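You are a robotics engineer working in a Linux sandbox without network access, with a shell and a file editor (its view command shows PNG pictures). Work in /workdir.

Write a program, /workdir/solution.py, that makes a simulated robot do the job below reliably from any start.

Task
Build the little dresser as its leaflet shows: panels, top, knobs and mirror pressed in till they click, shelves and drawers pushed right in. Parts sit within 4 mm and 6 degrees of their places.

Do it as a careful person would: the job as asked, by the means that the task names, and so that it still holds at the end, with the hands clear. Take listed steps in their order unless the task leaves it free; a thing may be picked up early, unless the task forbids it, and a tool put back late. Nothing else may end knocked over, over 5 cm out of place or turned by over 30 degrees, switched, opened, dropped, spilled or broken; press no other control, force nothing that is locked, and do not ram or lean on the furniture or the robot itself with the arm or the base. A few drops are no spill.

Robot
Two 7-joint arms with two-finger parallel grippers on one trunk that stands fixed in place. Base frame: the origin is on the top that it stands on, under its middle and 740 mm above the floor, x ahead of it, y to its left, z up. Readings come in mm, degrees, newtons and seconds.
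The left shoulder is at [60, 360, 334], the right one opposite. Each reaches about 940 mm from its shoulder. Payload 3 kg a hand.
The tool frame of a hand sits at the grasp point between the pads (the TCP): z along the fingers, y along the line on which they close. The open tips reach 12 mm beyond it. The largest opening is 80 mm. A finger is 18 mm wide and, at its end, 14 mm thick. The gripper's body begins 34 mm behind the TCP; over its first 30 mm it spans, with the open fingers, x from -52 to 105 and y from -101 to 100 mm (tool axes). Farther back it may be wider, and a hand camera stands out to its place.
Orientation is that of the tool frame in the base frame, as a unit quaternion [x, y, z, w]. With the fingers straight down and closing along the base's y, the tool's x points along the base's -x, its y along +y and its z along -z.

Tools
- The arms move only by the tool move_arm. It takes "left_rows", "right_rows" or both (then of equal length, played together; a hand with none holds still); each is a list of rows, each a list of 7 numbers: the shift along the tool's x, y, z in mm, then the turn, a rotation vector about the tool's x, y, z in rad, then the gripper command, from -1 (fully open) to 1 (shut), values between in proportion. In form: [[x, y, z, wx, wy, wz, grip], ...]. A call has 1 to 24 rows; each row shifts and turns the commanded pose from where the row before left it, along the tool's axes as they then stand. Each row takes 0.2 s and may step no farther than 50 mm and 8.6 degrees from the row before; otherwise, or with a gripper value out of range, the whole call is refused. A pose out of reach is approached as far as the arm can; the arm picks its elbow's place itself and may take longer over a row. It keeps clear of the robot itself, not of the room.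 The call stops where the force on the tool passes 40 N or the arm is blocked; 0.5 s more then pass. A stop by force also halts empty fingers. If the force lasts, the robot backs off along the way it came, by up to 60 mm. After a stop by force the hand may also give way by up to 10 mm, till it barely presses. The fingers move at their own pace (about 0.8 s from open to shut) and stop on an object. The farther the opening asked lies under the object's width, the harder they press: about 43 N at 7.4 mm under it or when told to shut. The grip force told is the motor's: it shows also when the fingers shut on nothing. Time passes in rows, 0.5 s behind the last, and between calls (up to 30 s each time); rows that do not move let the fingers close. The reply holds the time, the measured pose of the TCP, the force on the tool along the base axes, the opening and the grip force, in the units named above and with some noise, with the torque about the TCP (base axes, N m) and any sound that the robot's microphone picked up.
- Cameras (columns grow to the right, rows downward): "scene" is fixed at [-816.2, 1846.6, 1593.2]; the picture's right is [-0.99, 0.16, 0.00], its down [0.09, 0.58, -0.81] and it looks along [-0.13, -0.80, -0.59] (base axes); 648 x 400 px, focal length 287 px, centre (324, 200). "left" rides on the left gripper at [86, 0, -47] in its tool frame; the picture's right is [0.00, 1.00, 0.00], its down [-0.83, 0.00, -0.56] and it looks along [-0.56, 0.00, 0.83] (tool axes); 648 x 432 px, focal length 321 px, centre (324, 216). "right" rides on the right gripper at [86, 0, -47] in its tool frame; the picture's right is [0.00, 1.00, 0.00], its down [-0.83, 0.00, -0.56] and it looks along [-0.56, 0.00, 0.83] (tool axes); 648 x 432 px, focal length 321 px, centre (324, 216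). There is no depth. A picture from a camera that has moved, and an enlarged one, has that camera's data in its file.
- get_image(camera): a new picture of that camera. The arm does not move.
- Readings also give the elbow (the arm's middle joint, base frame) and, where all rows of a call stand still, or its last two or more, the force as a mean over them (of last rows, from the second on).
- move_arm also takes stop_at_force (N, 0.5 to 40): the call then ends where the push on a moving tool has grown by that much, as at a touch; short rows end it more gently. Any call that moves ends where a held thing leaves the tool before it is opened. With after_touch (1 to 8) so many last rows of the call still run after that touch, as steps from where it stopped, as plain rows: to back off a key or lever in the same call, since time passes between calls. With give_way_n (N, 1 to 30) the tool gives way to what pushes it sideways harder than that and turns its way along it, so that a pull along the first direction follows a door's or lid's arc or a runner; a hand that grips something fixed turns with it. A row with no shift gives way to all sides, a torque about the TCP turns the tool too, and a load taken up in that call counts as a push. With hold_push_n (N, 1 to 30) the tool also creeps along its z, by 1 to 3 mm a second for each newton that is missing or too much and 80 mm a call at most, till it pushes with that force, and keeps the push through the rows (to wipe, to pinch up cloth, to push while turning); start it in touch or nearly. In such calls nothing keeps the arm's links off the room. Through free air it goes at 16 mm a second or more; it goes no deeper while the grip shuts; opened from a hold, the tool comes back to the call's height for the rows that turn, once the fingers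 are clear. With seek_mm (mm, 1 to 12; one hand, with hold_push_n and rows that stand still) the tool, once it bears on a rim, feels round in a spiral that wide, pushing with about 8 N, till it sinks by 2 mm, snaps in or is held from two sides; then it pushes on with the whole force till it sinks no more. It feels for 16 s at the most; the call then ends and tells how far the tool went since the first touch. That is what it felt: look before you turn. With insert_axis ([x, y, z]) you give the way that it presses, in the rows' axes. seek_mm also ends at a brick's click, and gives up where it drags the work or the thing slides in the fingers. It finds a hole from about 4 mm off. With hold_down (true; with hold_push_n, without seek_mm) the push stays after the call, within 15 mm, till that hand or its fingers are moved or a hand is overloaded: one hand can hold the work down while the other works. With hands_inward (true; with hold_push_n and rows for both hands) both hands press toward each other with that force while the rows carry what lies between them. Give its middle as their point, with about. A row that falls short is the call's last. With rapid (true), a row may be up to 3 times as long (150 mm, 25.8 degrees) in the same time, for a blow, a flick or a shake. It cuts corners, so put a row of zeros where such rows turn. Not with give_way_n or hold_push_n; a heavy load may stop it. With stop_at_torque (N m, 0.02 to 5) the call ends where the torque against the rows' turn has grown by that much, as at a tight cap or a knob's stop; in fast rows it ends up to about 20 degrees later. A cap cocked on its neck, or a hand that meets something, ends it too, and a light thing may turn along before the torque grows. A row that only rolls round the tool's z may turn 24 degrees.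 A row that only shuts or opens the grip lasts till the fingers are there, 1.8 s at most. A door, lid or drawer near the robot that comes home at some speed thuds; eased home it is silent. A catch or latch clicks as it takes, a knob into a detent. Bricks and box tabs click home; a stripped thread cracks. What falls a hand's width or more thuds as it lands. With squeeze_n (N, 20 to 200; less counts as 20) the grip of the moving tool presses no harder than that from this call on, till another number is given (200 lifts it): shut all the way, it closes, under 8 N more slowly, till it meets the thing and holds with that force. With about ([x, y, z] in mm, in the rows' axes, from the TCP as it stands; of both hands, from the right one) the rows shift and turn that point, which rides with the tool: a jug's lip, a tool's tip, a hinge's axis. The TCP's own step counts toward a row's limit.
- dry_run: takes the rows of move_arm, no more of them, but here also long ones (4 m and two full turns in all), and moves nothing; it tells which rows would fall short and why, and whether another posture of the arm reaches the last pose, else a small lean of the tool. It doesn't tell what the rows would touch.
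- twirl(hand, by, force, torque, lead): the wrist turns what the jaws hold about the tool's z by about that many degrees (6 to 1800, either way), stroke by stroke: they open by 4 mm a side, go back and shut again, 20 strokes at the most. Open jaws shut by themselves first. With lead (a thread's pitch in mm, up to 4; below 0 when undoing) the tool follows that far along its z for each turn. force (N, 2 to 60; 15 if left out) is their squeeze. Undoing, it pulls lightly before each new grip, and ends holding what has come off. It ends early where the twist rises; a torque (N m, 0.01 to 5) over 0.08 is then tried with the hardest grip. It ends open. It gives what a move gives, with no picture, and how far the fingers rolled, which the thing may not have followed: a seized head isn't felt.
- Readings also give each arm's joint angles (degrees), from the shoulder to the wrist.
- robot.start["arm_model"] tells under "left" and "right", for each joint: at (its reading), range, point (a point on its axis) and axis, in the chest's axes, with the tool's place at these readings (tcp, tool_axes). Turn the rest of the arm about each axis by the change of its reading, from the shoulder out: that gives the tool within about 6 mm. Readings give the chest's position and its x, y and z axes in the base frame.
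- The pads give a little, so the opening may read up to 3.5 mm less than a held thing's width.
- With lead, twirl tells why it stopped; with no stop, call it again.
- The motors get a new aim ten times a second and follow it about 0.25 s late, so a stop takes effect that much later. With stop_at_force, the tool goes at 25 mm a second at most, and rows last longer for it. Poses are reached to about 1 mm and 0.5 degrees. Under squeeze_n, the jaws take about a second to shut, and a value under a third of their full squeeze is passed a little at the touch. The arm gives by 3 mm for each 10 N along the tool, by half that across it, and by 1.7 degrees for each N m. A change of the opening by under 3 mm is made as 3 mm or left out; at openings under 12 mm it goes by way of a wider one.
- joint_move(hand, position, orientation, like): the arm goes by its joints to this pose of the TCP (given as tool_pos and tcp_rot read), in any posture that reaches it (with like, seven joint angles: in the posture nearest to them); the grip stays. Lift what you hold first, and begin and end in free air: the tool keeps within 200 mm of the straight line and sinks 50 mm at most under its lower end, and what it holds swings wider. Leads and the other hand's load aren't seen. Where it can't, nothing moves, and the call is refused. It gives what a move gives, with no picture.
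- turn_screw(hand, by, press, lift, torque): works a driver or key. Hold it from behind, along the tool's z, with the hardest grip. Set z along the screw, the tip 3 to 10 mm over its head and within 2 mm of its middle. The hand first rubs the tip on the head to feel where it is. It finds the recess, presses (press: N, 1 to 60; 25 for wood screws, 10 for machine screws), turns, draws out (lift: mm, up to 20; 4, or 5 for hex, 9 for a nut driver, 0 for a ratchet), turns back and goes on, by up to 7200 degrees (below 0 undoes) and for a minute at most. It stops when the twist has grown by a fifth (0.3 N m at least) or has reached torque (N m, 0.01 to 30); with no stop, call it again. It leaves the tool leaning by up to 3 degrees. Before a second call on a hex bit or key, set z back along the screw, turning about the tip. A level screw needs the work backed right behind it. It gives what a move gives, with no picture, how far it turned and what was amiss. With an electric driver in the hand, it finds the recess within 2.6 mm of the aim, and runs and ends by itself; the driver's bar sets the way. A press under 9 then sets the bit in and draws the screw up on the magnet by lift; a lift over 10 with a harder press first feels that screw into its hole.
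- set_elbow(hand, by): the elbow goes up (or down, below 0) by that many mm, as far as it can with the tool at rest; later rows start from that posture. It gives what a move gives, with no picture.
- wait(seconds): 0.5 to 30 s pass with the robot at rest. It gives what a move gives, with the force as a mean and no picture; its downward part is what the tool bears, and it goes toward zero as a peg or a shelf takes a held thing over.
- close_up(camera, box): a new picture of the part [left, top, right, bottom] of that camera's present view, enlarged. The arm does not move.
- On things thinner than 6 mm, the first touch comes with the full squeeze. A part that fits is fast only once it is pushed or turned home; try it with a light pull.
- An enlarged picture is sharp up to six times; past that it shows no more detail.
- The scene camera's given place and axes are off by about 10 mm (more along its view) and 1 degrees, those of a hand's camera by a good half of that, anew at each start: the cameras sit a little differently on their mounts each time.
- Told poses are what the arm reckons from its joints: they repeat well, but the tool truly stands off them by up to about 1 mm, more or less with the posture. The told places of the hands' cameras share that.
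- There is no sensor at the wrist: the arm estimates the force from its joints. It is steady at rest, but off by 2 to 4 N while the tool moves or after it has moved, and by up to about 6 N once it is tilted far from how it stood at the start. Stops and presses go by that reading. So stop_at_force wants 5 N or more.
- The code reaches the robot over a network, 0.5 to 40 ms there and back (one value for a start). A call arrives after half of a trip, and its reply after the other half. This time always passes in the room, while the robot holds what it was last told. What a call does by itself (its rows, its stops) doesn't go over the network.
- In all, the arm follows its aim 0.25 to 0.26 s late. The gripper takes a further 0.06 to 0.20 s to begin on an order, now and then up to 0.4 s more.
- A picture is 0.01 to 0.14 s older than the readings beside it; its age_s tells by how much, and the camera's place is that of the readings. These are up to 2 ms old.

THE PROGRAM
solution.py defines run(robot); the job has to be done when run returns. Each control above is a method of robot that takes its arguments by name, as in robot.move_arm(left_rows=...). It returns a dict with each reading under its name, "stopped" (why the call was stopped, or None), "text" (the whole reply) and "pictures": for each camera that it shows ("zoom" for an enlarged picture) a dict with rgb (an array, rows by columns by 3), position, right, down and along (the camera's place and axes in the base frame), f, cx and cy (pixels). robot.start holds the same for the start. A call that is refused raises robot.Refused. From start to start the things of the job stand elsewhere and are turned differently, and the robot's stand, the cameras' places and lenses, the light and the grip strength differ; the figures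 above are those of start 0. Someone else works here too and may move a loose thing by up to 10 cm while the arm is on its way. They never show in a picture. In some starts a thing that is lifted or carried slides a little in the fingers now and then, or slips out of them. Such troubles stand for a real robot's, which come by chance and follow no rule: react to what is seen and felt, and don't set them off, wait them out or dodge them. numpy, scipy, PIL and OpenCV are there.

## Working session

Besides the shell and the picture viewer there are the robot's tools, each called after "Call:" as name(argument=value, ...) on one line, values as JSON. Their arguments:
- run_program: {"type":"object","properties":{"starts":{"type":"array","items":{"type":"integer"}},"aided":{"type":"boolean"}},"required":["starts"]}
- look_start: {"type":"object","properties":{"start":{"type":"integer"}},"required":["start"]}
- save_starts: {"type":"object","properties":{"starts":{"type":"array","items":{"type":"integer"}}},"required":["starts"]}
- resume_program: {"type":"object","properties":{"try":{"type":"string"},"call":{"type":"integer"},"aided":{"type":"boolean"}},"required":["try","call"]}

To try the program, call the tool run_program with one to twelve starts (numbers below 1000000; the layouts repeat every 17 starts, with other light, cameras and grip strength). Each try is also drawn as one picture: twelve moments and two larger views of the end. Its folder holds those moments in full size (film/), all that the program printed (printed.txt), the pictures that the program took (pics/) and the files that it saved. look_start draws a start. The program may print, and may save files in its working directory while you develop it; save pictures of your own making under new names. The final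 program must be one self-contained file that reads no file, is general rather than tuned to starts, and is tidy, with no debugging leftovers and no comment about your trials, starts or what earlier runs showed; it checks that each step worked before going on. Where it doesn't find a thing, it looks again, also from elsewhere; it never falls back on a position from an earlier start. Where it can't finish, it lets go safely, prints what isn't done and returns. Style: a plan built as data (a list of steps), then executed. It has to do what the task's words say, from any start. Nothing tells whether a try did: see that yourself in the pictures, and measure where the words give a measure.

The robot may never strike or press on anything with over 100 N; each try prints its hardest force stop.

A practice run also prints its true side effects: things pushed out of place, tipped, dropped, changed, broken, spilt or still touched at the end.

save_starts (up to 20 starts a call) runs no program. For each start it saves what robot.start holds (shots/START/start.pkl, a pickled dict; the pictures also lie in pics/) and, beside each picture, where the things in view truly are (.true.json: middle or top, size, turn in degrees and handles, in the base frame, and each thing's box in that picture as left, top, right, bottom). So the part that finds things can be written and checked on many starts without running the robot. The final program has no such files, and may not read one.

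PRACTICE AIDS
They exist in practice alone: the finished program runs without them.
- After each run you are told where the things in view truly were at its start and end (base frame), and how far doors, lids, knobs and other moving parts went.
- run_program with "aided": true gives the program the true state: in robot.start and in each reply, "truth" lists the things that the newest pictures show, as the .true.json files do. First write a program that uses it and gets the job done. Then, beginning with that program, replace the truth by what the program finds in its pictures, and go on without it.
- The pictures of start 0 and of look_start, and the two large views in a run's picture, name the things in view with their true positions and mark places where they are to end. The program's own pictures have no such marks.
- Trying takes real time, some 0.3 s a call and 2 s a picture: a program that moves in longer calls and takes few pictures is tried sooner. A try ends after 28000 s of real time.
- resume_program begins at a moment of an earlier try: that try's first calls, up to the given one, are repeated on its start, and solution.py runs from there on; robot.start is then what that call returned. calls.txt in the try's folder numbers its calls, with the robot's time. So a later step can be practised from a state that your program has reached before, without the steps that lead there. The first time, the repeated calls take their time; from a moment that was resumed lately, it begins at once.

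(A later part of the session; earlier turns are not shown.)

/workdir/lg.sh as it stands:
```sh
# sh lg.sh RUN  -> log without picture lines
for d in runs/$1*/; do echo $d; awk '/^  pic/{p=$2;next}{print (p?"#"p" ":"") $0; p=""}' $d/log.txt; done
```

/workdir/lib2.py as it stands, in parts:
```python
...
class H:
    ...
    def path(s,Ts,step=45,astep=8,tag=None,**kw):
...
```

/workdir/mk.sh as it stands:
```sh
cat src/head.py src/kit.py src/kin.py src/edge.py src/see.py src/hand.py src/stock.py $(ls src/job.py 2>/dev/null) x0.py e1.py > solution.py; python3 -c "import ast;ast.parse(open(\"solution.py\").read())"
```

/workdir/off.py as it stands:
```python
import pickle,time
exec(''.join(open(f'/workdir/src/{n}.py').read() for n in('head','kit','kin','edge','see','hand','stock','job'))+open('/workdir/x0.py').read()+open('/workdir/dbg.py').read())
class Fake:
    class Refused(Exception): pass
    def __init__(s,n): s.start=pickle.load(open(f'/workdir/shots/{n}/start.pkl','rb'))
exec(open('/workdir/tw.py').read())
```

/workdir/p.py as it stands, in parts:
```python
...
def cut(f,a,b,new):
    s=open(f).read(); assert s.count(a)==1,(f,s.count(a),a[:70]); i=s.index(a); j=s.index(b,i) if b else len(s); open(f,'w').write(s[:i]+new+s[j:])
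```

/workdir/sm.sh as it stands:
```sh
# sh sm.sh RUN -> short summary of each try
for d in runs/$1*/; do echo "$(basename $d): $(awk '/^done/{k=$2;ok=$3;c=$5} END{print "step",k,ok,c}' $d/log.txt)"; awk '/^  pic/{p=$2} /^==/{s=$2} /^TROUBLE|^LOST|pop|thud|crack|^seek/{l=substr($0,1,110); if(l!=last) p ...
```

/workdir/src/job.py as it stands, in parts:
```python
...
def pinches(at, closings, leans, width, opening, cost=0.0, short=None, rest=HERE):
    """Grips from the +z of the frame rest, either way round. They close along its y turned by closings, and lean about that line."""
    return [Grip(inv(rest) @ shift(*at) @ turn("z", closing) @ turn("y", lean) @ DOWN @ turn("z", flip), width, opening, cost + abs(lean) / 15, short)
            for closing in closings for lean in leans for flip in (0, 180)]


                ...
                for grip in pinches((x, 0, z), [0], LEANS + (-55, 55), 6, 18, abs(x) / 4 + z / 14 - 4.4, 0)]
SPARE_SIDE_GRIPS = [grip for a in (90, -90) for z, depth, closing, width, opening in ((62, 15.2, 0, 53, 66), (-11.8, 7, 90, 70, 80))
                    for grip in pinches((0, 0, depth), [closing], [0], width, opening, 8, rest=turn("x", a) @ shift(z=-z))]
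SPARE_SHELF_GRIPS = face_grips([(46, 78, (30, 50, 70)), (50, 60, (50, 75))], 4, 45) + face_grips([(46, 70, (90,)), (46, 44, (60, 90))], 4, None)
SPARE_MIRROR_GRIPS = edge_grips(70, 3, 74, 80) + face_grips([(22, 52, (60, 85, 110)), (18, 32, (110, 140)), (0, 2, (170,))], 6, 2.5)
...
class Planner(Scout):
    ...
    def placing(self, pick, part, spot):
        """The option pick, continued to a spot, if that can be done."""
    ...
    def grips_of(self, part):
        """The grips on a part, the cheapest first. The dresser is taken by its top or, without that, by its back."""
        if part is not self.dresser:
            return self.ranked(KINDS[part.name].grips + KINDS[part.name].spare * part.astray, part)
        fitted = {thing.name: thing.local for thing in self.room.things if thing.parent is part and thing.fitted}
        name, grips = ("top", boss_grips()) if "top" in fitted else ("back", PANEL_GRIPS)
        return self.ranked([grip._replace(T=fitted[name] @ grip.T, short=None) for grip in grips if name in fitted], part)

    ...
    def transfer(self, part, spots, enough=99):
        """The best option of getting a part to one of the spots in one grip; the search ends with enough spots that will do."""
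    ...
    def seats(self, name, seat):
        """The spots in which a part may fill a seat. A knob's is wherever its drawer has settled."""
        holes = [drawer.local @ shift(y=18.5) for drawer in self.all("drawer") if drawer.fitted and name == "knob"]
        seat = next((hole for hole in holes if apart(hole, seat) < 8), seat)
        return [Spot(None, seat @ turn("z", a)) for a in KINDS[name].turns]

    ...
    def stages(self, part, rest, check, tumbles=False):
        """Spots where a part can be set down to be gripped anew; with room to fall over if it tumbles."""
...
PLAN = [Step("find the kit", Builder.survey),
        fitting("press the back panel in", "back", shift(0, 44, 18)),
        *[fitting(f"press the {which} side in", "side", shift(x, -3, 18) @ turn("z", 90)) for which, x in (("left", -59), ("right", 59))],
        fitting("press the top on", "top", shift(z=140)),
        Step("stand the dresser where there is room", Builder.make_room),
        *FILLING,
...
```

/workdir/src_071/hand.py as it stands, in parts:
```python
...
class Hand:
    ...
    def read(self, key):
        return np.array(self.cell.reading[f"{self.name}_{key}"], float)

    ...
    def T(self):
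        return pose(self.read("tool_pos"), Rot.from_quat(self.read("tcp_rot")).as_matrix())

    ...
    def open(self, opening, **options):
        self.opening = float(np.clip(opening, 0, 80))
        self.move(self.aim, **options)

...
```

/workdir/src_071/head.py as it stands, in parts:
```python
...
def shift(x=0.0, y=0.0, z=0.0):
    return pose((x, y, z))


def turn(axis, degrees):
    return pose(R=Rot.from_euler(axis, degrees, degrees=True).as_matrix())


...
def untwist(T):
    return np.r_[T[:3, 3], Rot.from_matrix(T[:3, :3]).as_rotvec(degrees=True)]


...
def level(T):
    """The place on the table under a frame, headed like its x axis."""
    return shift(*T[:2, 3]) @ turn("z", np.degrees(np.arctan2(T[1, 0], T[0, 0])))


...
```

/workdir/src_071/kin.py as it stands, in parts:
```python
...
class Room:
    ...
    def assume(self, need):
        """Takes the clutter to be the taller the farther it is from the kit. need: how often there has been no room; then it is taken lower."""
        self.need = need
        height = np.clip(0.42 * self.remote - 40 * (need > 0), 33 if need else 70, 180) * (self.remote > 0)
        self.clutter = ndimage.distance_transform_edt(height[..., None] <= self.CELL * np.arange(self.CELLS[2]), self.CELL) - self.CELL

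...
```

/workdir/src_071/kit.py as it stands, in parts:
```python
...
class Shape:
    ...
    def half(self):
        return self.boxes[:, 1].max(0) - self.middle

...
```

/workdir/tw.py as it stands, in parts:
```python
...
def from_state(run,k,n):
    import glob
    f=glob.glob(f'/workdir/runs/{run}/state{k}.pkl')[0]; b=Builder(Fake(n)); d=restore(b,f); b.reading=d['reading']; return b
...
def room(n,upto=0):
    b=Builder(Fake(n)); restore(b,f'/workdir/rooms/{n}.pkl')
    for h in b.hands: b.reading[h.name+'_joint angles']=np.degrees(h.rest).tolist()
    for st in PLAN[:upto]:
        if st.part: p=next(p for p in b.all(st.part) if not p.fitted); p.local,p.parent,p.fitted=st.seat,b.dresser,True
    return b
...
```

Call:
resume_program(try="071_start57", call=215)

```text
start 57: the program ran to its end; ended at 1099 s after 604 calls; force stops 0; side effects: none; picture: runs/077_start57/film.png
truly, at the start (base frame, mm): dresser plinth middle [295.0, 139.0, 9.0], turned -120.0 degrees; slide-in shelf middle [495.0, 375.0, 49.0], turned -1.0 degrees; slide-in shelf middle [494.0, 334.0, 49.0], turned -1.0 degrees; little drawer middle [250.0, -19.0, 19.0], turned 177.0 degrees; little drawer middle [425.0, -14.0, 19.0], turned -180.0 degrees; little drawer middle [256.0, -163.0, 19.0], turned 174.0 degrees; back panel middle [497.0, 498.0, 80.0], turned -1.0 degrees; side panel middle [497.0, 457.0, 80.0], turned -91.0 degrees; side panel middle [496.0, 416.0, 80.0], turned -91.0 degrees; dresser top middle [265.0, 412.0, 14.0], turned 26.0 degrees; drawer knob middle [462.0, -166.0, 20.0], turned -126.0 degrees; round mirror middle [494.0, 293.0, 57.0], turned -1.0 degrees; dresser leaflet middle [626.0, 31.0, 133.0], turned -90.0 degrees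; panel block middle [495.0, 396.0, 10.0], turned -91.0 degrees; knob block middle [421.0, -137.0, 9.0], turned -126.0 degrees; dish divider middle [265.0, 595.0, 35.0], turned -180.0 degrees
truly, at the end (base frame, mm): dresser plinth middle [298.0, 139.0, 9.0], turned -121.0 degrees; slide-in shelf middle [495.0, 375.0, 49.0], turned -1.0 degrees; slide-in shelf middle [494.0, 334.0, 49.0], turned -1.0 degrees; little drawer middle [250.0, -19.0, 19.0], turned 177.0 degrees; little drawer middle [425.0, -14.0, 19.0], turned -180.0 degrees; little drawer middle [256.0, -163.0, 19.0], turned 174.0 degrees; back panel middle [335.0, 116.0, 79.0], turned -121.0 degrees; side panel middle [265.0, 90.0, 79.0], turned -121.0 degrees; side panel middle [326.0, 191.0, 79.0], turned -121.0 degrees; dresser top middle [298.0, 139.0, 154.0], turned -121.0 degrees; round mirror middle [494.0, 293.0, 57.0], turned -1.0 degrees; dresser leaflet middle [626.0, 31.0, 133.0], turned -90.0 degrees; knob block middle [421.0, -137.0, 9.0], turned -126.0 degrees; panel block middle [495.0, 396.0, 10.0], turned -91.0 degrees
press the right side in: no grip gets the side to its place
press the right side in: the side is not where it was
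press the right side in: the side has slid in the fingers
press the right side in: the side has slid in the fingers
press the right side in: the side is not where it was
press the right side in: the side is not where it was
press the right side in: the side is not where it was
press the right side in: the side is not where it was
press the right side in: the side is not where it was
press the right side in: the side is not where it was
press the right side in: the side is not where it was
press the right side in: no grip gets the side to its place
```

```bash
cd /workdir && cat > t18.py <<'E'
exec(open('off.py').read())
b=from_state('071_start57',3,6)
part=[p for p in b.room.things if p.astray and not p.fitted][0]
b.room.assume(1)
flat = shift(z=part.shape.half[1]) @ turn("x", np.copysign(90, part.T[2, 1])) @ shift(*-part.shape.middle)
seating = lambda enough=1: b.transfer(part, b.seats(part.name, PLAN[3].seat), enough)
picks=list(b.picks(part,b.grips_of(part)))
for k,s in enumerate(b.stages(part,flat,seating)):
    t=time.time(); print(untwist(level(s.T@shift(*part.shape.middle)))[[0,1,5]].round(),round(s.cost,1),[bool(b.placing(p,part,s)) for p in picks],s.check(),round(time.time()-t,1))
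    if k>25: break
E
python3 t18.py;  cut -c1-200 runs/077_start57/log.txt | grep "^carry\|^shove\|^again" | head -40
```

```text
[460. 160. 180.] 2.6 [False, False] False 0.0
[460. 140.   0.] 2.6 [False, False] False 0.0
[440. 140. 150.] 2.7 [False, False] False 0.0
[440. 140. -30.] 3.0 [False, False] False 0.0
[580. 580.  90.] 3.0 [False, False] True 0.1
[ 440.  180. -150.] 3.0 [False, False] False 0.0
[600. 600. 135.] 3.0 [False, False] False 0.2
[460. 580. -90.] 3.1 [False, False] False 0.0
[ 100.  100. -120.] 3.2 [True, True] False 0.1
[ 120.  120. -150.] 3.2 [True, True] False 0.1
[520. 580.  90.] 3.2 [False, False] True 0.2
[440. 100. -90.] 3.3 [False, False] False 0.0
[600. 560.  45.] 3.3 [False, False] True 0.3
[520. 580. -90.] 3.3 [False, True] False 0.1
[ 440.  220. -105.] 3.4 [False, False] False 0.0
[140. 140. 180.] 3.4 [True, True] False 0.2
[120. 100. -90.] 3.5 [True, True] False 0.1
[ 380.  240. -120.] 3.5 [False, False] False 0.0
[400. 580. -90.] 3.5 [False, False] False 0.0
[140.  60. -60.] 3.5 [True, True] False 0.1
[380. 540. -30.] 3.6 [False, False] False 0.0
[ 600.  560. -150.] 3.6 [True, True] False 0.1
[140. 120. 150.] 3.7 [True, True] False 0.2
[400. 560. -60.] 3.8 [False, False] False 0.0
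[460. 580.  90.] 3.8 [False, False] False 0.0
[120.   0.   0.] 3.9 [False, False] False 0.0
[440. 100. 105.] 3.9 [False, False] False 0.0
carry side left 19.25 [0.0 7.0 -11.8 69.3 -69.3 69.3] [167.0 112.8 6.5 52.4 -90.7 -90.7]
again side [115.1 143.2 0.0] 3 0.68 133.23 [168.1 112.6 5.8 -80.5 -46.2 46.8]
carry side right 17.14 [0.0 -7.0 -11.8 -69.3 69.3 69.3] [85.9 87.5 6.5 -89.4 11.8 -11.8]
carry side right 6.31 [0.1 -26.3 -20.0 -37.5 37.6 84.1] [85.0 79.8 87.3 -117.1 67.7 -30.1]
carry side right 5.18 [0.1 -10.4 -19.5 -43.9 44.0 82.0] [88.3 96.3 72.9 -122.7 16.2 -8.6]
again side [99.9 141.8 0.0] 3 0.72 167.69 [86.2 85.2 5.4 -88.9 11.6 -11.5]
carry side right 20.97 [0.0 -7.0 -11.8 -69.3 69.3 69.3] [100.0 -105.7 6.5 -0.0 127.3 -127.3]
again side [98.1 -166.4 0.0] 3 0.78 203.58 [99.8 -107.1 6.1 89.3 0.3 0.3]
carry side left 25.05 [0.0 7.0 -11.8 69.3 -69.3 69.3] [85.9 87.5 6.5 15.7 119.3 119.3]
again side [100.5 144.1 0.0] 3 0.70 156.51 [86.0 87.4 6.1 15.6 118.6 119.6]
carry side right 20.81 [0.0 7.0 -11.8 69.3 -69.3 69.3] [167.0 112.8 6.5 52.4 -90.7 -90.7]
again side [116.6 141.3 0.0] 3 0.67 126.83 [169.0 111.3 5.3 -80.5 -46.0 46.9]
carry side right 22.19 [0.0 -7.0 -11.8 -69.3 69.3 69.3] [167.0 112.8 6.5 -80.9 -46.7 46.7]
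again side [116.6 141.8 0.0] 3 0.67 129.42 [168.4 113.1 5.6 -80.5 -46.3 47.0]
carry side right 22.68 [0.0 -7.0 -11.8 -69.3 69.3 69.3] [100.0 -105.7 6.5 -0.0 127.3 -127.3]
again side [99.2 -167.2 0.0] 3 0.77 197.50 [100.2 -107.4 6.5 89.3 0.3 0.4]
carry side left 22.07 [0.0 7.0 -11.8 69.3 -69.3 69.3] [152.5 -174.1 6.5 61.5 -80.2 -80.2]
again side [93.2 -160.6 0.0] 3 0.73 166.00 [153.2 -175.1 7.0 61.6 -79.8 -80.2]
shove side True [102.4 -134.5 28.5 -180.0 -0.0 -0.0] [-45.4 20.9 0.0]
again side [55.0 -142.4 0.0] 3 0.75 190.17 [108.1 -155.3 7.4 61.8 -79.8 -80.2]
carry side left 17.38 [0.0 15.2 62.0 -0.0 127.3 -127.3] [120.0 -20.5 6.5 90.0 0.0 0.0]
carry side left 8.42 [0.0 6.8 132.7 69.3 69.3 -69.3] False
carry top right 11.30 [0.0 24.0 28.0 -119.3 -119.3 -15.7] False
```

```bash
cd /workdir && python3 - <<'E'
from p import *
cut('src/job.py','SPARE_SIDE_GRIPS = ','SPARE_SHELF_GRIPS =','''SPARE_SIDE_GRIPS = [grip for a in (90, -90) for z, depth, closing, width, cost in ((62, 15.2, 0, 53, 8), (-11.8, 7, 90, 70, 12))
                    for grip in pinches((0, 0, depth), [closing], [0], width, width + 10, cost, rest=turn("x", a) @ shift(z=-z))]
''')
E
echo '{"last":99}' > cfg.json; sh mk.sh
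```

```text
(no output)
```

Call:
run_program(starts=[56,59,55,60,61,62,63,64,65,66])

```text
start 56: the program ran to its end; ended at 1205 s after 1010 calls; force stops 0; side effects: none; picture: runs/078_start56/film.png
truly, at the start (base frame, mm): dresser plinth middle [319.0, 146.0, 9.0], turned -29.0 degrees; slide-in shelf middle [460.0, 395.0, 49.0], turned 29.0 degrees; slide-in shelf middle [480.0, 359.0, 49.0], turned 29.0 degrees; little drawer middle [423.0, 1.0, 19.0], turned -176.0 degrees; little drawer middle [256.0, -136.0, 19.0], turned -179.0 degrees; back panel middle [401.0, 503.0, 80.0], turned 29.0 degrees; side panel middle [421.0, 467.0, 80.0], turned -61.0 degrees; side panel middle [440.0, 431.0, 80.0], turned -61.0 degrees; dresser top middle [233.0, 455.0, 14.0], turned 167.0 degrees; drawer knob middle [480.0, -130.0, 20.0], turned -90.0 degrees; round mirror middle [499.0, 323.0, 57.0], turned 29.0 degrees; dresser leaflet middle [622.0, 15.0, 133.0], turned -88.0 degrees; panel block middle [450.0, 413.0, 10.0], turned -61.0 degrees; dish divider middle [265.0, 595.0, 35.0], turned -180.0 degrees; dish divider middle [265.0, 635.0, 35.0], turned -180.0 degrees; knob block middle [430.0, -130.0, 9.0], turned -90.0 degrees
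truly, at the end (base frame, mm): dresser plinth middle [399.0, 142.0, 9.0], turned 90.0 degrees; little drawer middle [407.0, 143.0, 121.0], turned 90.0 degrees; little drawer middle [406.0, 143.0, 37.0], turned 90.0 degrees; little drawer middle [406.0, 143.0, 79.0], turned 90.0 degrees; back panel middle [355.0, 142.0, 79.0], turned 91.0 degrees; side panel middle [401.0, 201.0, 79.0], turned -89.0 degrees; side panel middle [402.0, 83.0, 79.0], turned -89.0 degrees; dresser top middle [399.0, 142.0, 154.0], turned 91.0 degrees; drawer knob middle [454.0, 143.0, 79.0], turned -90.0 degrees; drawer knob middle [454.0, 143.0, 121.0], turned -90.0 degrees; drawer knob middle [454.0, 143.0, 37.0], turned 90.0 degrees; round mirror middle [375.0, 142.0, 206.0], turned -89.0 degrees
press the top on: the top has slid in the fingers
press the top on: no grip gets the top to its place
press the top on: the top is not where it was

start 59: the program ran to its end; ended at 1415 s after 1142 calls; force stops 0; side effects: none; picture: runs/078_start59/film.png
truly, at the start (base frame, mm): dresser plinth middle [373.0, 94.0, 9.0], turned 28.0 degrees; slide-in shelf middle [465.0, 300.0, 49.0], turned 15.0 degrees; slide-in shelf middle [476.0, 260.0, 49.0], turned 15.0 degrees; little drawer middle [436.0, -121.0, 19.0], turned 177.0 degrees; little drawer middle [229.0, -240.0, 19.0], turned -157.0 degrees; back panel middle [434.0, 419.0, 80.0], turned 15.0 degrees; side panel middle [445.0, 379.0, 80.0], turned -75.0 degrees; side panel middle [455.0, 340.0, 80.0], turned -75.0 degrees; dresser top middle [262.0, 284.0, 14.0], turned -22.0 degrees; drawer knob middle [408.0, -192.0, 8.0], turned 178.0 degrees; drawer knob middle [475.0, -296.0, 8.0], turned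 108.0 degrees; round mirror middle [486.0, 221.0, 57.0], turned 15.0 degrees; dresser leaflet middle [628.0, -66.0, 133.0], turned -89.0 degrees; panel block middle [460.0, 320.0, 10.0], turned -75.0 degrees; knob block middle [430.0, -230.0, 9.0], turned -90.0 degrees; dish divider middle [265.0, 495.0, 35.0], turned -180.0 degrees
truly, at the end (base frame, mm): dresser plinth middle [395.0, 40.0, 9.0], turned 75.0 degrees; slide-in shelf middle [398.0, 40.0, 58.0], turned 75.0 degrees; little drawer middle [402.0, 38.0, 121.0], turned 75.0 degrees; little drawer middle [403.0, 39.0, 79.0], turned 75.0 degrees; little drawer middle [403.0, 38.0, 37.0], turned 75.0 degrees; back panel middle [353.0, 52.0, 79.0], turned 75.0 degrees; side panel middle [413.0, 97.0, 79.0], turned 75.0 degrees; side panel middle [383.0, -17.0, 79.0], turned -105.0 degrees; dresser top middle [395.0, 40.0, 154.0], turned 75.0 degrees; drawer knob middle [449.0, 26.0, 37.0], turned -105.0 degrees; drawer knob middle [449.0, 26.0, 79.0], turned 75.0 degrees; drawer knob middle [449.0, 25.0, 121.0], turned -105.0 degrees; round mirror middle [372.0, 46.0, 206.0], turned -105.0 degrees
push drawer 1 in: something keeps the fingers from the drawer
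push drawer 3 in: the drawer is not where it was
press knob 3 in: the knob is not where it was

start 55: the program ran to its end; ended at 1462 s after 1162 calls; force stops 0; side effects: none; picture: runs/078_start55/film.png
truly, at the start (base frame, mm): dresser plinth middle [341.0, 462.0, 9.0], turned 151.0 degrees; slide-in shelf middle [497.0, 671.0, 49.0], turned -8.0 degrees; slide-in shelf middle [492.0, 630.0, 49.0], turned -8.0 degrees; little drawer middle [236.0, 303.0, 19.0], turned 180.0 degrees; little drawer middle [444.0, 301.0, 19.0], turned 179.0 degrees; little drawer middle [284.0, 149.0, 19.0], turned -179.0 degrees; back panel middle [514.0, 793.0, 80.0], turned -8.0 degrees; side panel middle [508.0, 752.0, 80.0], turned -98.0 degrees; side panel middle [503.0, 712.0, 80.0], turned -98.0 degrees; dresser top middle [182.0, 661.0, 14.0], turned -104.0 degrees; drawer knob middle [512.0, 86.0, 8.0], turned 35.0 degrees; round mirror middle [486.0, 590.0, 57.0], turned -8.0 degrees; bearing ball middle [10.0, 870.0, 16.0], turned 90.0 degrees; brush cup middle [80.0, 907.0, 23.0], turned -90.0 degrees; brush cup middle [155.0, 907.0, 23.0], turned -90.0 degrees; bearing ball middle [10.0, 914.0, 16.0], turned 90.0 degrees
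truly, at the end (base frame, mm): dresser plinth middle [213.0, 702.0, 9.0], turned 75.0 degrees; little drawer middle [221.0, 701.0, 79.0], turned 75.0 degrees; little drawer middle [220.0, 700.0, 121.0], turned 75.0 degrees; little drawer middle [220.0, 700.0, 37.0], turned 75.0 degrees; back panel middle [170.0, 713.0, 79.0], turned 75.0 degrees; side panel middle [231.0, 758.0, 79.0], turned 75.0 degrees; side panel middle [201.0, 644.0, 79.0], turned -105.0 degrees; dresser top middle [213.0, 702.0, 154.0], turned 75.0 degrees; round mirror middle [190.0, 708.0, 206.0], turned 75.0 degrees
press knob 1 in: the left arm was stopped on its way
press knob 1 in: the knob is not where it was
press knob 1 in: the knob is not where it was
press knob 3 in: no grip gets the knob to its place

start 60: the program ran to its end; ended at 1365 s after 1129 calls; force stops 0; side effects: none; picture: runs/078_start60/film.png
truly, at the start (base frame, mm): dresser plinth middle [247.0, 50.0, 9.0], turned -59.0 degrees; slide-in shelf middle [490.0, 270.0, 49.0], turned 6.0 degrees; slide-in shelf middle [494.0, 229.0, 49.0], turned 6.0 degrees; little drawer middle [263.0, -113.0, 19.0], turned 166.0 degrees; little drawer middle [415.0, -60.0, 19.0], turned 176.0 degrees; little drawer middle [238.0, -267.0, 19.0], turned 175.0 degrees; back panel middle [478.0, 393.0, 80.0], turned 6.0 degrees; side panel middle [482.0, 352.0, 80.0], turned -84.0 degrees; side panel middle [486.0, 311.0, 80.0], turned -84.0 degrees; dresser top middle [305.0, 320.0, 14.0], turned -27.0 degrees; drawer knob middle [390.0, -308.0, 8.0], turned -2.0 degrees; round mirror middle [498.0, 189.0, 57.0], turned 6.0 degrees; dresser leaflet middle [627.0, -95.0, 133.0], turned -88.0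 degrees; panel block middle [488.0, 291.0, 10.0], turned -84.0 degrees; knob block middle [427.0, -244.0, 9.0], turned -88.0 degrees; dish divider middle [265.0, 495.0, 35.0], turned -180.0 degrees
truly, at the end (base frame, mm): dresser plinth middle [425.0, 79.0, 9.0], turned 89.0 degrees; back panel middle [381.0, 80.0, 79.0], turned 89.0 degrees; side panel middle [427.0, 20.0, 79.0], turned -91.0 degrees; dresser top middle [425.0, 79.0, 154.0], turned 89.0 degrees; round mirror middle [401.0, 80.0, 206.0], turned -91.0 degrees
press knob 2 in: no grip gets the knob to its place
press knob 3 in: the knob has slid in the fingers
REDO
stand the dresser up: the plinth has shifted

start 61: the program ran to its end; ended at 1164 s after 992 calls; force stops 0; side effects: none; picture: runs/078_start61/film.png
truly, at the start (base frame, mm): dresser plinth middle [393.0, 31.0, 9.0], turned -24.0 degrees; slide-in shelf middle [493.0, 295.0, 49.0], turned -6.0 degrees; slide-in shelf middle [488.0, 254.0, 49.0], turned -6.0 degrees; little drawer middle [411.0, -113.0, 19.0], turned -179.0 degrees; little drawer middle [199.0, -208.0, 19.0], turned 149.0 degrees; back panel middle [506.0, 417.0, 80.0], turned -6.0 degrees; side panel middle [502.0, 377.0, 80.0], turned -96.0 degrees; side panel middle [497.0, 336.0, 80.0], turned -96.0 degrees; dresser top middle [305.0, 214.0, 14.0], turned 17.0 degrees; round mirror middle [484.0, 214.0, 57.0], turned -6.0 degrees; dresser leaflet middle [623.0, -62.0, 133.0], turned -92.0 degrees; panel block middle [495.0, 316.0, 10.0], turned -96.0 degrees; knob block middle [420.0, -212.0, 9.0], turned -86.0 degrees; dish divider middle [265.0, 495.0, 35.0], turned -180.0 degrees; dish divider middle [265.0, 535.0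, 35.0], turned -180.0 degrees; dish divider middle [265.0, 575.0, 35.0], turned -180.0 degrees
truly, at the end (base frame, mm): dresser plinth middle [422.0, 81.0, 9.0], turned 90.0 degrees; back panel middle [378.0, 81.0, 79.0], turned 90.0 degrees; side panel middle [425.0, 22.0, 79.0], turned -90.0 degrees; side panel middle [425.0, 140.0, 79.0], turned -90.0 degrees; dresser top middle [422.0, 81.0, 154.0], turned 90.0 degrees; round mirror middle [398.0, 81.0, 206.0], turned -90.0 degrees

start 62: the program ran to its end; ended at 1274 s after 1064 calls; force stops 0; side effects: none; picture: runs/078_start62/film.png
truly, at the start (base frame, mm): dresser plinth middle [425.0, 92.0, 9.0], turned 173.0 degrees; slide-in shelf middle [492.0, 293.0, 49.0], turned 10.0 degrees; slide-in shelf middle [499.0, 253.0, 49.0], turned 10.0 degrees; little drawer middle [166.0, 7.0, 19.0], turned -178.0 degrees; little drawer middle [441.0, -81.0, 19.0], turned 173.0 degrees; little drawer middle [184.0, -165.0, 19.0], turned -152.0 degrees; back panel middle [470.0, 414.0, 80.0], turned 10.0 degrees; side panel middle [477.0, 374.0, 80.0], turned -80.0 degrees; side panel middle [484.0, 334.0, 80.0], turned -80.0 degrees; dresser top middle [209.0, 195.0, 14.0], turned -72.0 degrees; round mirror middle [506.0, 213.0, 57.0], turned 10.0 degrees; dresser leaflet middle [644.0, -65.0, 133.0], turned -90.0 degrees; panel block middle [488.0, 314.0, 10.0], turned -80.0 degrees; knob block middle [430.0, -230.0, 9.0], turned -90.0 degrees; dish divider middle [265.0, 495.0, 35.0], turned -180.0 degrees; dish divider middle [265.0, 535.0, 35.0], turned -180.0 degrees
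truly, at the end (base frame, mm): dresser plinth middle [401.0, 82.0, 9.0], turned 88.0 degrees; little drawer middle [411.0, 82.0, 121.0], turned 88.0 degrees; little drawer middle [409.0, 82.0, 37.0], turned 88.0 degrees; little drawer middle [409.0, 82.0, 79.0], turned 88.0 degrees; back panel middle [357.0, 83.0, 79.0], turned -91.0 degrees; side panel middle [406.0, 141.0, 79.0], turned 88.0 degrees; side panel middle [402.0, 23.0, 79.0], turned 88.0 degrees; dresser top middle [401.0, 82.0, 154.0], turned 88.0 degrees; drawer knob middle [457.0, 81.0, 37.0], turned -92.0 degrees; drawer knob middle [457.0, 81.0, 79.0], turned 88.0 degrees; round mirror middle [377.0, 83.0, 206.0], turned -92.0 degrees
press knob 3 in: the knob is not between the fingers
press knob 3 in: the knob is not where it was
REDO
stand the dresser up: the plinth has shifted

start 63: the program ran to its end; ended at 1311 s after 1086 calls; force stops 0; side effects: none; picture: runs/078_start63/film.png
truly, at the start (base frame, mm): dresser plinth middle [308.0, 28.0, 9.0], turned -176.0 degrees; slide-in shelf middle [561.0, 278.0, 49.0], turned 10.0 degrees; slide-in shelf middle [568.0, 238.0, 49.0], turned 10.0 degrees; little drawer middle [265.0, -123.0, 19.0], turned 177.0 degrees; little drawer middle [444.0, -106.0, 19.0], turned 180.0 degrees; little drawer middle [220.0, -247.0, 19.0], turned -165.0 degrees; back panel middle [541.0, 400.0, 80.0], turned 10.0 degrees; side panel middle [548.0, 359.0, 80.0], turned -80.0 degrees; side panel middle [555.0, 319.0, 80.0], turned -80.0 degrees; dresser top middle [290.0, 281.0, 14.0], turned 31.0 degrees; round mirror middle [575.0, 198.0, 57.0], turned 10.0 degrees; dresser leaflet middle [631.0, -103.0, 133.0], turned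 -89.0 degrees; panel block middle [558.0, 299.0, 10.0], turned -80.0 degrees; knob block middle [424.0, -223.0, 9.0], turned -87.0 degrees; dish divider middle [265.0, 495.0, 35.0], turned -180.0 degrees; dish divider middle [265.0, 535.0, 35.0], turned -180.0 degrees
truly, at the end (base frame, mm): dresser plinth middle [417.0, 78.0, 9.0], turned 90.0 degrees; slide-in shelf middle [420.0, 77.0, 58.0], turned -90.0 degrees; little drawer middle [425.0, 78.0, 79.0], turned 90.0 degrees; little drawer middle [425.0, 78.0, 37.0], turned 90.0 degrees; little drawer middle [425.0, 77.0, 121.0], turned 90.0 degrees; back panel middle [373.0, 78.0, 79.0], turned -90.0 degrees; side panel middle [420.0, 137.0, 79.0], turned 90.0 degrees; side panel middle [420.0, 19.0, 79.0], turned 90.0 degrees; dresser top middle [417.0, 78.0, 154.0], turned 90.0 degrees; drawer knob middle [472.0, 78.0, 37.0], turned -90.0 degrees; drawer knob middle [472.0, 78.0, 79.0], turned -90.0 degrees; drawer knob middle [473.0, 77.0, 121.0], turned -90.0 degrees; round mirror middle [393.0, 78.0, 206.0], turned 90.0 degrees
push drawer 2 in: something keeps the fingers from the drawer
push drawer 2 in: the drawer is not where it was

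start 64: the program ran to its end; ended at 1478 s after 1200 calls; force stops 0; side effects: none; picture: runs/078_start64/film.png
truly, at the start (base frame, mm): dresser plinth middle [427.0, 76.0, 9.0], turned -165.0 degrees; slide-in shelf middle [403.0, 280.0, 49.0], turned -14.0 degrees; slide-in shelf middle [394.0, 240.0, 49.0], turned -14.0 degrees; little drawer middle [250.0, -77.0, 19.0], turned 153.0 degrees; little drawer middle [421.0, -67.0, 19.0], turned 173.0 degrees; little drawer middle [181.0, -214.0, 19.0], turned -179.0 degrees; back panel middle [432.0, 399.0, 80.0], turned -14.0 degrees; side panel middle [423.0, 359.0, 80.0], turned -104.0 degrees; side panel middle [413.0, 319.0, 80.0], turned -104.0 degrees; dresser top middle [164.0, 99.0, 14.0], turned 44.0 degrees; round mirror middle [384.0, 200.0, 57.0], turned -14.0 degrees; dresser leaflet middle [644.0, -65.0, 133.0], turned -90.0 degrees; panel block middle [408.0, 299.0, 10.0], turned -104.0 degrees; knob block middle [423.0, -221.0, 9.0], turned -88.0 degrees; white corner tray middle [469.0, -440.0, 15.0], turned -90.0 degrees; dish divider middle [265.0, 495.0, 35.0], turned -180.0 degrees
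truly, at the end (base frame, mm): dresser plinth middle [299.0, 80.0, 9.0], turned 0.0 degrees; slide-in shelf middle [300.0, 77.0, 58.0], turned 180.0 degrees; little drawer middle [300.0, 72.0, 37.0], turned 0.0 degrees; little drawer middle [299.0, 72.0, 79.0], turned 0.0 degrees; little drawer middle [299.0, 72.0, 121.0], turned 0.0 degrees; side panel middle [358.0, 77.0, 79.0], turned 0.0 degrees; side panel middle [240.0, 77.0, 79.0], turned -180.0 degrees; dresser top middle [299.0, 80.0, 154.0], turned 0.0 degrees; drawer knob middle [299.0, 24.0, 121.0], turned 180.0 degrees; drawer knob middle [299.0, 25.0, 79.0], turned 0.0 degrees; drawer knob middle [300.0, 25.0, 37.0], turned 0.0 degrees; round mirror middle [299.0, 104.0, 206.0], turned -180.0 degrees
push drawer 2 in: the left arm was stopped on its way
push drawer 2 in: the drawer is not where it was
push drawer 3 in: the left hand did not get where it should
push drawer 3 in: the drawer is not where it was
press the mirror in: no grip gets the mirror to its place

start 65: the program ran to its end; ended at 1274 s after 1058 calls; force stops 0; side effects: none; picture: runs/078_start65/film.png
truly, at the start (base frame, mm): dresser plinth middle [397.0, 52.0, 9.0], turned 29.0 degrees; slide-in shelf middle [413.0, 264.0, 49.0], turned 0.0 degrees; slide-in shelf middle [413.0, 223.0, 49.0], turned 0.0 degrees; little drawer middle [214.0, -21.0, 19.0], turned -168.0 degrees; little drawer middle [436.0, -129.0, 19.0], turned -169.0 degrees; little drawer middle [262.0, -183.0, 19.0], turned 176.0 degrees; back panel middle [412.0, 387.0, 80.0], turned 0.0 degrees; side panel middle [412.0, 346.0, 80.0], turned -90.0 degrees; side panel middle [412.0, 305.0, 80.0], turned -90.0 degrees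; dresser top middle [128.0, 184.0, 14.0], turned -25.0 degrees; round mirror middle [413.0, 182.0, 57.0], turned 0.0 degrees; dresser leaflet middle [640.0, -5.0, 133.0], turned -89.0 degrees; knob block middle [444.0, -241.0, 9.0], turned -101.0 degrees; panel block middle [412.0, 285.0, 10.0], turned -90.0 degrees; dish divider middle [265.0, 495.0, 35.0], turned -180.0 degrees; white corner tray middle [469.0, -440.0, 15.0], turned -90.0 degrees
truly, at the end (base frame, mm): dresser plinth middle [440.0, 41.0, 9.0], turned 75.0 degrees; slide-in shelf middle [443.0, 40.0, 100.0], turned 75.0 degrees; slide-in shelf middle [443.0, 40.0, 58.0], turned 75.0 degrees; little drawer middle [448.0, 39.0, 121.0], turned 75.0 degrees; little drawer middle [448.0, 39.0, 79.0], turned 75.0 degrees; little drawer middle [448.0, 39.0, 37.0], turned 75.0 degrees; back panel middle [398.0, 52.0, 79.0], turned 75.0 degrees; side panel middle [459.0, 97.0, 79.0], turned -105.0 degrees; side panel middle [428.0, -17.0, 79.0], turned 75.0 degrees; dresser top middle [440.0, 41.0, 154.0], turned 74.0 degrees; drawer knob middle [494.0, 26.0, 37.0], turned -105.0 degrees; drawer knob middle [494.0, 26.0, 79.0], turned 75.0 degrees; drawer knob middle [494.0, 27.0, 121.0], turned 75.0 degrees; round mirror middle [417.0, 47.0, 206.0], turned -106.0 degrees
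push drawer 1 in: something keeps the fingers from the drawer
push drawer 1 in: the drawer is not where it was

start 66: the program ran to its end; ended at 1208 s after 1013 calls; force stops 0; side effects: none; picture: runs/078_start66/film.png
truly, at the start (base frame, mm): dresser plinth middle [283.0, 78.0, 9.0], turned -69.0 degrees; slide-in shelf middle [555.0, 281.0, 49.0], turned 16.0 degrees; slide-in shelf middle [566.0, 241.0, 49.0], turned 16.0 degrees; little drawer middle [190.0, -70.0, 19.0], turned -176.0 degrees; little drawer middle [383.0, -80.0, 19.0], turned -171.0 degrees; little drawer middle [240.0, -213.0, 19.0], turned -173.0 degrees; back panel middle [522.0, 399.0, 80.0], turned 16.0 degrees; side panel middle [533.0, 360.0, 80.0], turned -74.0 degrees; side panel middle [544.0, 320.0, 80.0], turned -74.0 degrees; dresser top middle [336.0, 258.0, 14.0], turned 11.0 degrees; drawer knob middle [394.0, -312.0, 8.0], turned 119.0 degrees; drawer knob middle [457.0, -286.0, 8.0], turned 29.0 degrees; round mirror middle [577.0, 202.0, 57.0], turned 16.0 degrees; dresser leaflet middle [624.0, -64.0, 133.0], turned -89.0 degrees; panel block middle [549.0, 300.0, 10.0], turned -74.0 degrees; knob block middle [420.0, -227.0, 9.0], turned -94.0 degrees
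truly, at the end (base frame, mm): dresser plinth middle [354.0, 120.0, 9.0], turned 90.0 degrees; back panel middle [310.0, 120.0, 79.0], turned 90.0 degrees; side panel middle [357.0, 61.0, 79.0], turned -89.0 degrees; dresser top middle [354.0, 120.0, 154.0], turned 90.0 degrees; drawer knob middle [410.0, 121.0, 121.0], turned -90.0 degrees; round mirror middle [330.0, 120.0, 206.0], turned 90.0 degrees
press knob 2 in: the knob has slid in the fingers
```

```bash
cd /workdir && sh sm.sh 078 | cut -c1-200 | head -20; for s in 60 62; do echo "--- $s"; sh lg.sh 078_start$s | sed -n '/^== 16 /,$p' | grep -v "STOP\|press\|shows" | cut -c1-150 | head -42; done
```

```text
078_start55: step 19 True 1461.80
    12 #83 TROUBLE the left arm was stopped on its way
    12 #83 LOST knob 0.00 ['heard: snap', 'heard: thud']
    12 #83 TROUBLE the knob is not where it was
    14 #108 TROUBLE no grip gets the knob to its place
078_start56: step 19 True 1205.50
    4 #40 TROUBLE the top has slid in the fingers
    4 #42 TROUBLE no grip gets the top to its place
    4 #44 TROUBLE the top is not where it was
    12 #97 seek 1.42 stopped in row 2 (right hand): it sank and bears again, or is held from two sides; the commanded pos
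078_start59: step 19 True 1414.90
    9 #57 TROUBLE something keeps the fingers from the drawer
    11 #79 TROUBLE the drawer is not where it was
    13 #106 seek 1.84 stopped in row 2 (left hand): it sank and bears again, or is held from two sides; the commanded pose
    14 #109 LOST knob 0.00 ['heard: snap', 'heard: snap']
    14 #109 TROUBLE the knob is not where it was
078_start60: step 19 True 1364.80
    13 #89 TROUBLE no grip gets the knob to its place
    14 #101 TROUBLE the knob has slid in the fingers
    16 #120 TROUBLE the plinth has shifted
--- 60
== 16 stand the dresser up
#112 measure plinth 0.88 [0.2 -0.0 -0.5 0.0 -0.1 -0.0]
grip plinth right 45.80 [-0.0 0.2 0.0 -0.1 -0.1 -0.1]
tipped [-2.3 -2.3 3.5]
#113 measure plinth 0.89 [-7.4 1.4 0.4 -0.0 0.0 -0.3]
done 16 True clock 1181.30 cpu 0.98
== 17 see that the drawers have stayed in
#114 measure plinth 0.81 [-0.2 0.2 0.2 -0.0 -0.0 0.0]
front 0.86 0.64 0.90 0.70 1.49
front 0.62 0.50 0.74 0.59 2.32
front 0.87 0.69 0.86 0.69 0.65
done 17 True clock 1188.00 cpu 1.56
== 6 lay the dresser on its back
#115 measure plinth 0.83 [-0.0 -1.6 -0.1 0.0 0.0 -0.3]
grip plinth right 45.80 [-0.2 -0.2 0.8 0.0 0.0 0.1]
tipped [1.3 5.1 0.9]
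#116 measure plinth 0.73 [0.9 1.2 0.0 0.0 0.0 -0.0]
done 6 True clock 1242.80 cpu 1.21
== 7 slide shelf 1 in
done 7 True clock 1242.80 cpu 0.21
== 8 slide shelf 2 in
done 8 True clock 1242.80 cpu 0.16
== 9 push drawer 1 in
done 9 True clock 1242.80 cpu 0.15
== 10 push drawer 2 in
#117 adjust drawer 0.71 [-1.6 -3.6 -1.7 -0.0 -0.0 -0.4]
measure plinth 0.73 [-0.0 -1.5 0.1 -0.0 0.0 -0.1]
adjust drawer 0.70 [0.3 -0.0 0.6 0.0 -0.4 0.0]
pushed 1.05 []
#118 adjust drawer 0.73 [1.3 -0.3 0.0 -0.0 0.1 -0.0]
done 10 True clock 1261.50 cpu 0.69
== 11 push drawer 3 in
done 11 True clock 1261.50 cpu 0.20
done 12 True clock 1261.50 cpu 0.19
done 13 True clock 1261.50 cpu 0.19
done 14 True clock 1261.50 cpu 0.18
== 15 put back what was in the way
done 15 True clock 1261.50 cpu 0.18
== 16 stand the dresser up
#119 measure plinth 0.92 [0.1 -0.2 0.1 0.0 0.0 -0.1]
grip plinth right 45.80 [-0.1 -0.0 0.5 -0.1 0.1 0.0]
tipped [-4.8 -2.0 6.4]
--- 62
== 16 stand the dresser up
#112 measure plinth 0.87 [-0.7 -0.1 -0.1 -0.0 0.0 -0.1]
grip plinth right 45.60 [0.1 -0.5 0.2 -0.2 0.3 0.5]
tipped [-5.2 2.9 -0.1]
#113 measure plinth 0.89 [-6.0 0.9 0.2 -0.0 -0.0 -0.0]
done 16 True clock 1103.50 cpu 0.98
== 17 see that the drawers have stayed in
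#114 measure plinth 0.75 [0.3 0.6 0.0 -0.0 -0.1 -0.1]
front 0.85 0.62 0.85 0.62 0.61
front 0.62 0.49 0.73 0.59 3.15
front 0.86 0.69 0.86 0.69 0.81
done 17 True clock 1107.90 cpu 1.42
== 6 lay the dresser on its back
#115 measure plinth 0.90 [-0.7 -0.7 -0.2 -0.0 0.0 -0.1]
grip plinth right 45.60 [0.1 0.0 0.0 -0.1 -0.3 -0.0]
tipped [-4.2 0.4 -0.3]
#116 measure plinth 0.73 [1.0 0.4 0.1 0.0 -0.0 -0.1]
done 6 True clock 1158.60 cpu 1.05
== 7 slide shelf 1 in
done 7 True clock 1158.60 cpu 0.27
== 8 slide shelf 2 in
done 8 True clock 1158.60 cpu 0.18
== 9 push drawer 1 in
done 9 True clock 1158.60 cpu 0.18
== 10 push drawer 2 in
#117 adjust drawer 0.79 [-1.1 -4.2 -2.3 0.0 -0.1 -0.4]
measure plinth 0.74 [-0.5 -0.2 0.4 -0.1 0.1 0.2]
adjust drawer 0.79 [0.0 -0.5 -0.3 -0.0 -0.0 -0.2]
pushed 0.56 []
#118 adjust drawer 0.77 [-0.2 0.0 0.0 0.0 -0.1 0.0]
done 10 True clock 1177.70 cpu 0.77
== 11 push drawer 3 in
done 11 True clock 1177.70 cpu 0.27
done 12 True clock 1177.70 cpu 0.17
done 13 True clock 1177.70 cpu 0.20
done 14 True clock 1177.70 cpu 0.23
== 15 put back what was in the way
done 15 True clock 1177.70 cpu 0.20
== 16 stand the dresser up
#119 measure plinth 0.86 [-0.6 -0.2 -0.2 -0.0 -0.0 -0.0]
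grip plinth right 45.60 [0.1 0.0 0.0 0.1 0.2 0.0]
tipped [-5.6 -1.6 11.3]
```

```bash
cd /workdir && for s in 55 56 59 60 61 62 63 64 65 66; do echo "$s: $(grep '^front' runs/078_start$s/log.txt | awk '{printf "%s/%s:%s  ",$2,$4,$6}') | $(grep '^tipped' runs/078_start$s/log.txt | tail -1)"; done; sh lg.sh 078_start62 | sed -n '/^== 16 /,$p' | grep -v "STOP\|press\|shows" | cut -c1-150 | sed -n '43,52p'; ls runs/078_start62/ | grep -v pkl
```

```text
55: 0.85/0.87:1.09  0.86/0.87:1.37  0.87/0.89:1.91   | tipped [-4.7 4.4 9.6]
56: 0.79/0.79:0.66  0.84/0.85:0.28  0.86/0.87:0.94   | tipped [-5.8 -6.2 6.5]
59: 0.80/0.81:0.41  0.85/0.85:0.79  0.85/0.85:0.34   | tipped [-1.0 3.9 -2.0]
60: 0.86/0.90:1.49  0.62/0.74:2.32  0.87/0.86:0.65  0.89/0.92:1.70  0.86/0.85:0.40  0.84/0.84:0.63   | tipped [-4.8 -2.0 6.4]
61: 0.83/0.84:0.57  0.81/0.81:0.19  0.88/0.88:0.32   | tipped [-5.3 -1.5 2.0]
62: 0.85/0.85:0.61  0.62/0.73:3.15  0.86/0.86:0.81  0.84/0.85:1.71  0.83/0.82:0.33  0.88/0.88:0.42   | tipped [-5.6 -1.6 11.3]
63: 0.87/0.88:0.69  0.82/0.82:1.10  0.87/0.88:1.24   | tipped [-3.4 2.4 3.5]
64: 0.80/0.80:0.25  0.82/0.82:0.69  0.85/0.85:0.96   | tipped [-3.2 -4.0 2.8]
65: 0.85/0.86:0.53  0.84/0.84:0.46  0.78/0.78:0.65   | tipped [-0.8 0.8 2.5]
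66: 0.71/0.71:0.60  0.72/0.73:0.96  0.85/0.85:0.55   | tipped [-2.4 0.5 -1.0]
#120 measure plinth 0.90 [-11.8 0.8 0.2 -0.0 0.0 0.1]
TROUBLE the plinth has shifted
done 16 True clock 1218.60 cpu 1.01
== 17 see that the drawers have stayed in
#121 measure plinth 0.77 [0.3 0.3 0.1 -0.1 -0.1 -0.0]
front 0.84 0.67 0.85 0.68 1.71
front 0.83 0.66 0.82 0.66 0.33
front 0.88 0.70 0.88 0.71 0.42
done 17 True clock 1223.20 cpu 1.57
carry mirror right 3.91 [0.0 0.0 62.0 180.0 0.0 0.0] False
calls.txt
film
film.png
log.txt
pics
printed.txt
solution.py
```

```bash
cd /workdir && for s in 59 63 65; do echo "--- $s"; sh lg.sh 078_start$s | grep -B5 -A5 "something keeps" | cut -c1-250 ; done
```

```text
--- 59
set down [-0.7 0.3 0.1 -0.0 0.2 0.1]
#56 measure drawer 0.80 [0.1 0.1 -0.3 0.0 -0.0 0.2]
carry drawer left 7.05 [-50.0 28.0 -34.0 100.8 100.8 -41.8] [193.1 93.1 88.9 0.0 0.0 135.0]
#57 measure drawer 0.89 [-0.7 -0.1 0.3 0.0 0.1 -0.0]
  STOP 540.60 stopped in row 6 (left hand): the force on the tool changed by as much as was asked; the commanded pose now lies on the row's line 10 [47.1 36.7 23.9 121.2 26.2 55.0 34.0] [125.6 -115.1 37.4 -17.7 -134.6 -6.9] [0.1 -2.3 5.6]
TROUBLE something keeps the fingers from the drawer
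carry drawer right 9.65 [50.0 28.0 -32.0 96.2 96.2 -46.9] [215.2 122.1 88.9 0.0 0.0 -15.0]
#58 measure drawer 0.90 [0.6 0.1 0.2 -0.0 0.0 -0.0]
grip drawer right 2.50 [-0.4 0.1 0.5 -0.1 0.0 -0.1]
#59 in hand drawer 0.80 [-0.5 -0.2 0.5 0.1 0.0 0.2]
set down [-0.0 0.7 0.5 0.1 -0.0 0.1]
--- 63
done 9 True clock 581.40 cpu 11.05
== 10 push drawer 2 in
carry drawer left 7.51 [50.0 28.0 -32.0 96.2 -96.2 46.9] [330.8 -64.0 88.9 -0.0 -0.0 -150.0]
#65 measure drawer 0.79 [0.3 -0.2 -0.2 0.1 0.1 0.0]
  STOP 607.50 stopped in row 4 (left hand): the force on the tool changed by as much as was asked; the commanded pose now lies on the row's line 10 [60.0 24.0 11.1 135.1 143.7 16.9 -166.1] [215.8 -95.8 47.6 108.6 102.9 -37.0] [3.2 -0.2 1.9]
TROUBLE something keeps the fingers from the drawer
carry drawer right 14.54 [50.0 27.0 -26.4 80.2 -80.2 61.5] [330.8 -64.0 88.9 -0.0 -0.0 -150.0]
#66 measure drawer 0.13 [21.1 -8.0 -0.0 0.0 -0.0 2.2]
TROUBLE the drawer is not where it was
#70 again drawer [177.7 -83.4 0.0] 4 0.85 325.21 [182.0 -42.5 -0.7 2.8 -125.7 -125.9]
carry drawer right 10.70 [-50.0 27.0 -44.4 80.2 -80.2 61.5] [310.8 -64.0 88.9 -0.0 -0.0 -150.0]
--- 65
done 8 True clock 494.90 cpu 1.08
== 9 push drawer 1 in
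carry drawer left 6.94 [50.0 28.0 -34.0 100.8 100.8 -41.8] [250.8 -124.0 88.9 -0.0 -0.0 -150.0]
#56 measure drawer 0.89 [-0.3 -0.0 -0.0 0.0 -0.0 0.0]
  STOP 519.00 stopped in row 3 (left hand): the force on the tool changed by as much as was asked; the commanded pose now lies on the row's line 10 [78.8 27.8 -5.8 130.3 142.8 27.2 21.0] [214.1 -154.2 47.3 96.3 -103.8 41.0] [2.0 -0.5 4.0]
TROUBLE something keeps the fingers from the drawer
carry drawer left 6.98 [-50.0 28.0 -44.0 100.8 100.8 -41.8] [260.0 -121.5 88.9 0.0 0.0 180.0]
#57 measure drawer 0.09 [18.8 9.9 -0.0 -0.0 -0.0 -0.4]
TROUBLE the drawer is not where it was
#61 again drawer [171.3 -148.1 0.0] 4 0.81 293.34 [170.0 -107.5 0.1 10.5 -122.1 -122.3]
carry drawer left 11.25 [50.0 27.0 -26.4 80.2 -80.2 61.5] [81.5 -60.0 88.9 -0.0 -0.0 -90.0]
```

```bash
cd /workdir && cp -r src src_078 && cat > lastpic.py <<'E'
# python3 lastpic.py RUN -> the look at the dresser's front in each try, and the last film frame
import sys,glob,re,os
from PIL import Image, ImageDraw
run=sys.argv[1]; ims=[]
for d in sorted(glob.glob(f'runs/{run}_start*'),key=lambda s:int(s.split('start')[1])):
    z=sorted(glob.glob(d+'/pics/*_zoom.png'),key=lambda s:int(os.path.basename(s).split('_')[0]))
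    k=int(sys.argv[2]) if len(sys.argv)>2 else 4
    im=Image.open(z[-k]).convert('RGB'); im.thumbnail((330,250)); ImageDraw.Draw(im).text((4,4),d.split('start')[1],fill=(255,0,0)); ims.append(im)
W=Image.new('RGB',(330*4,225*((len(ims)+3)//4)))
for i,im in enumerate(ims): W.paste(im,(330*(i%4),225*(i//4)))
W.save('pics/m1.png')
E
python3 lastpic.py 078 5; ls runs/078_start60/pics | tail -12 | tr '\n' ' '; ls runs/078_start60/film
```

```text
949_zoom.json 949_zoom.png 960_left.json 960_left.png 961_zoom.json 961_zoom.png 963_zoom.json 963_zoom.png 985_zoom.json 985_zoom.png 993_zoom.json 993_zoom.png 00_0s.png
01_54s.png
02_94s.png
03_151s.png
04_234s.png
05_321s.png
06_493s.png
07_640s.png
08_789s.png
09_976s.png
10_1140s.png
11_1365s.png
```

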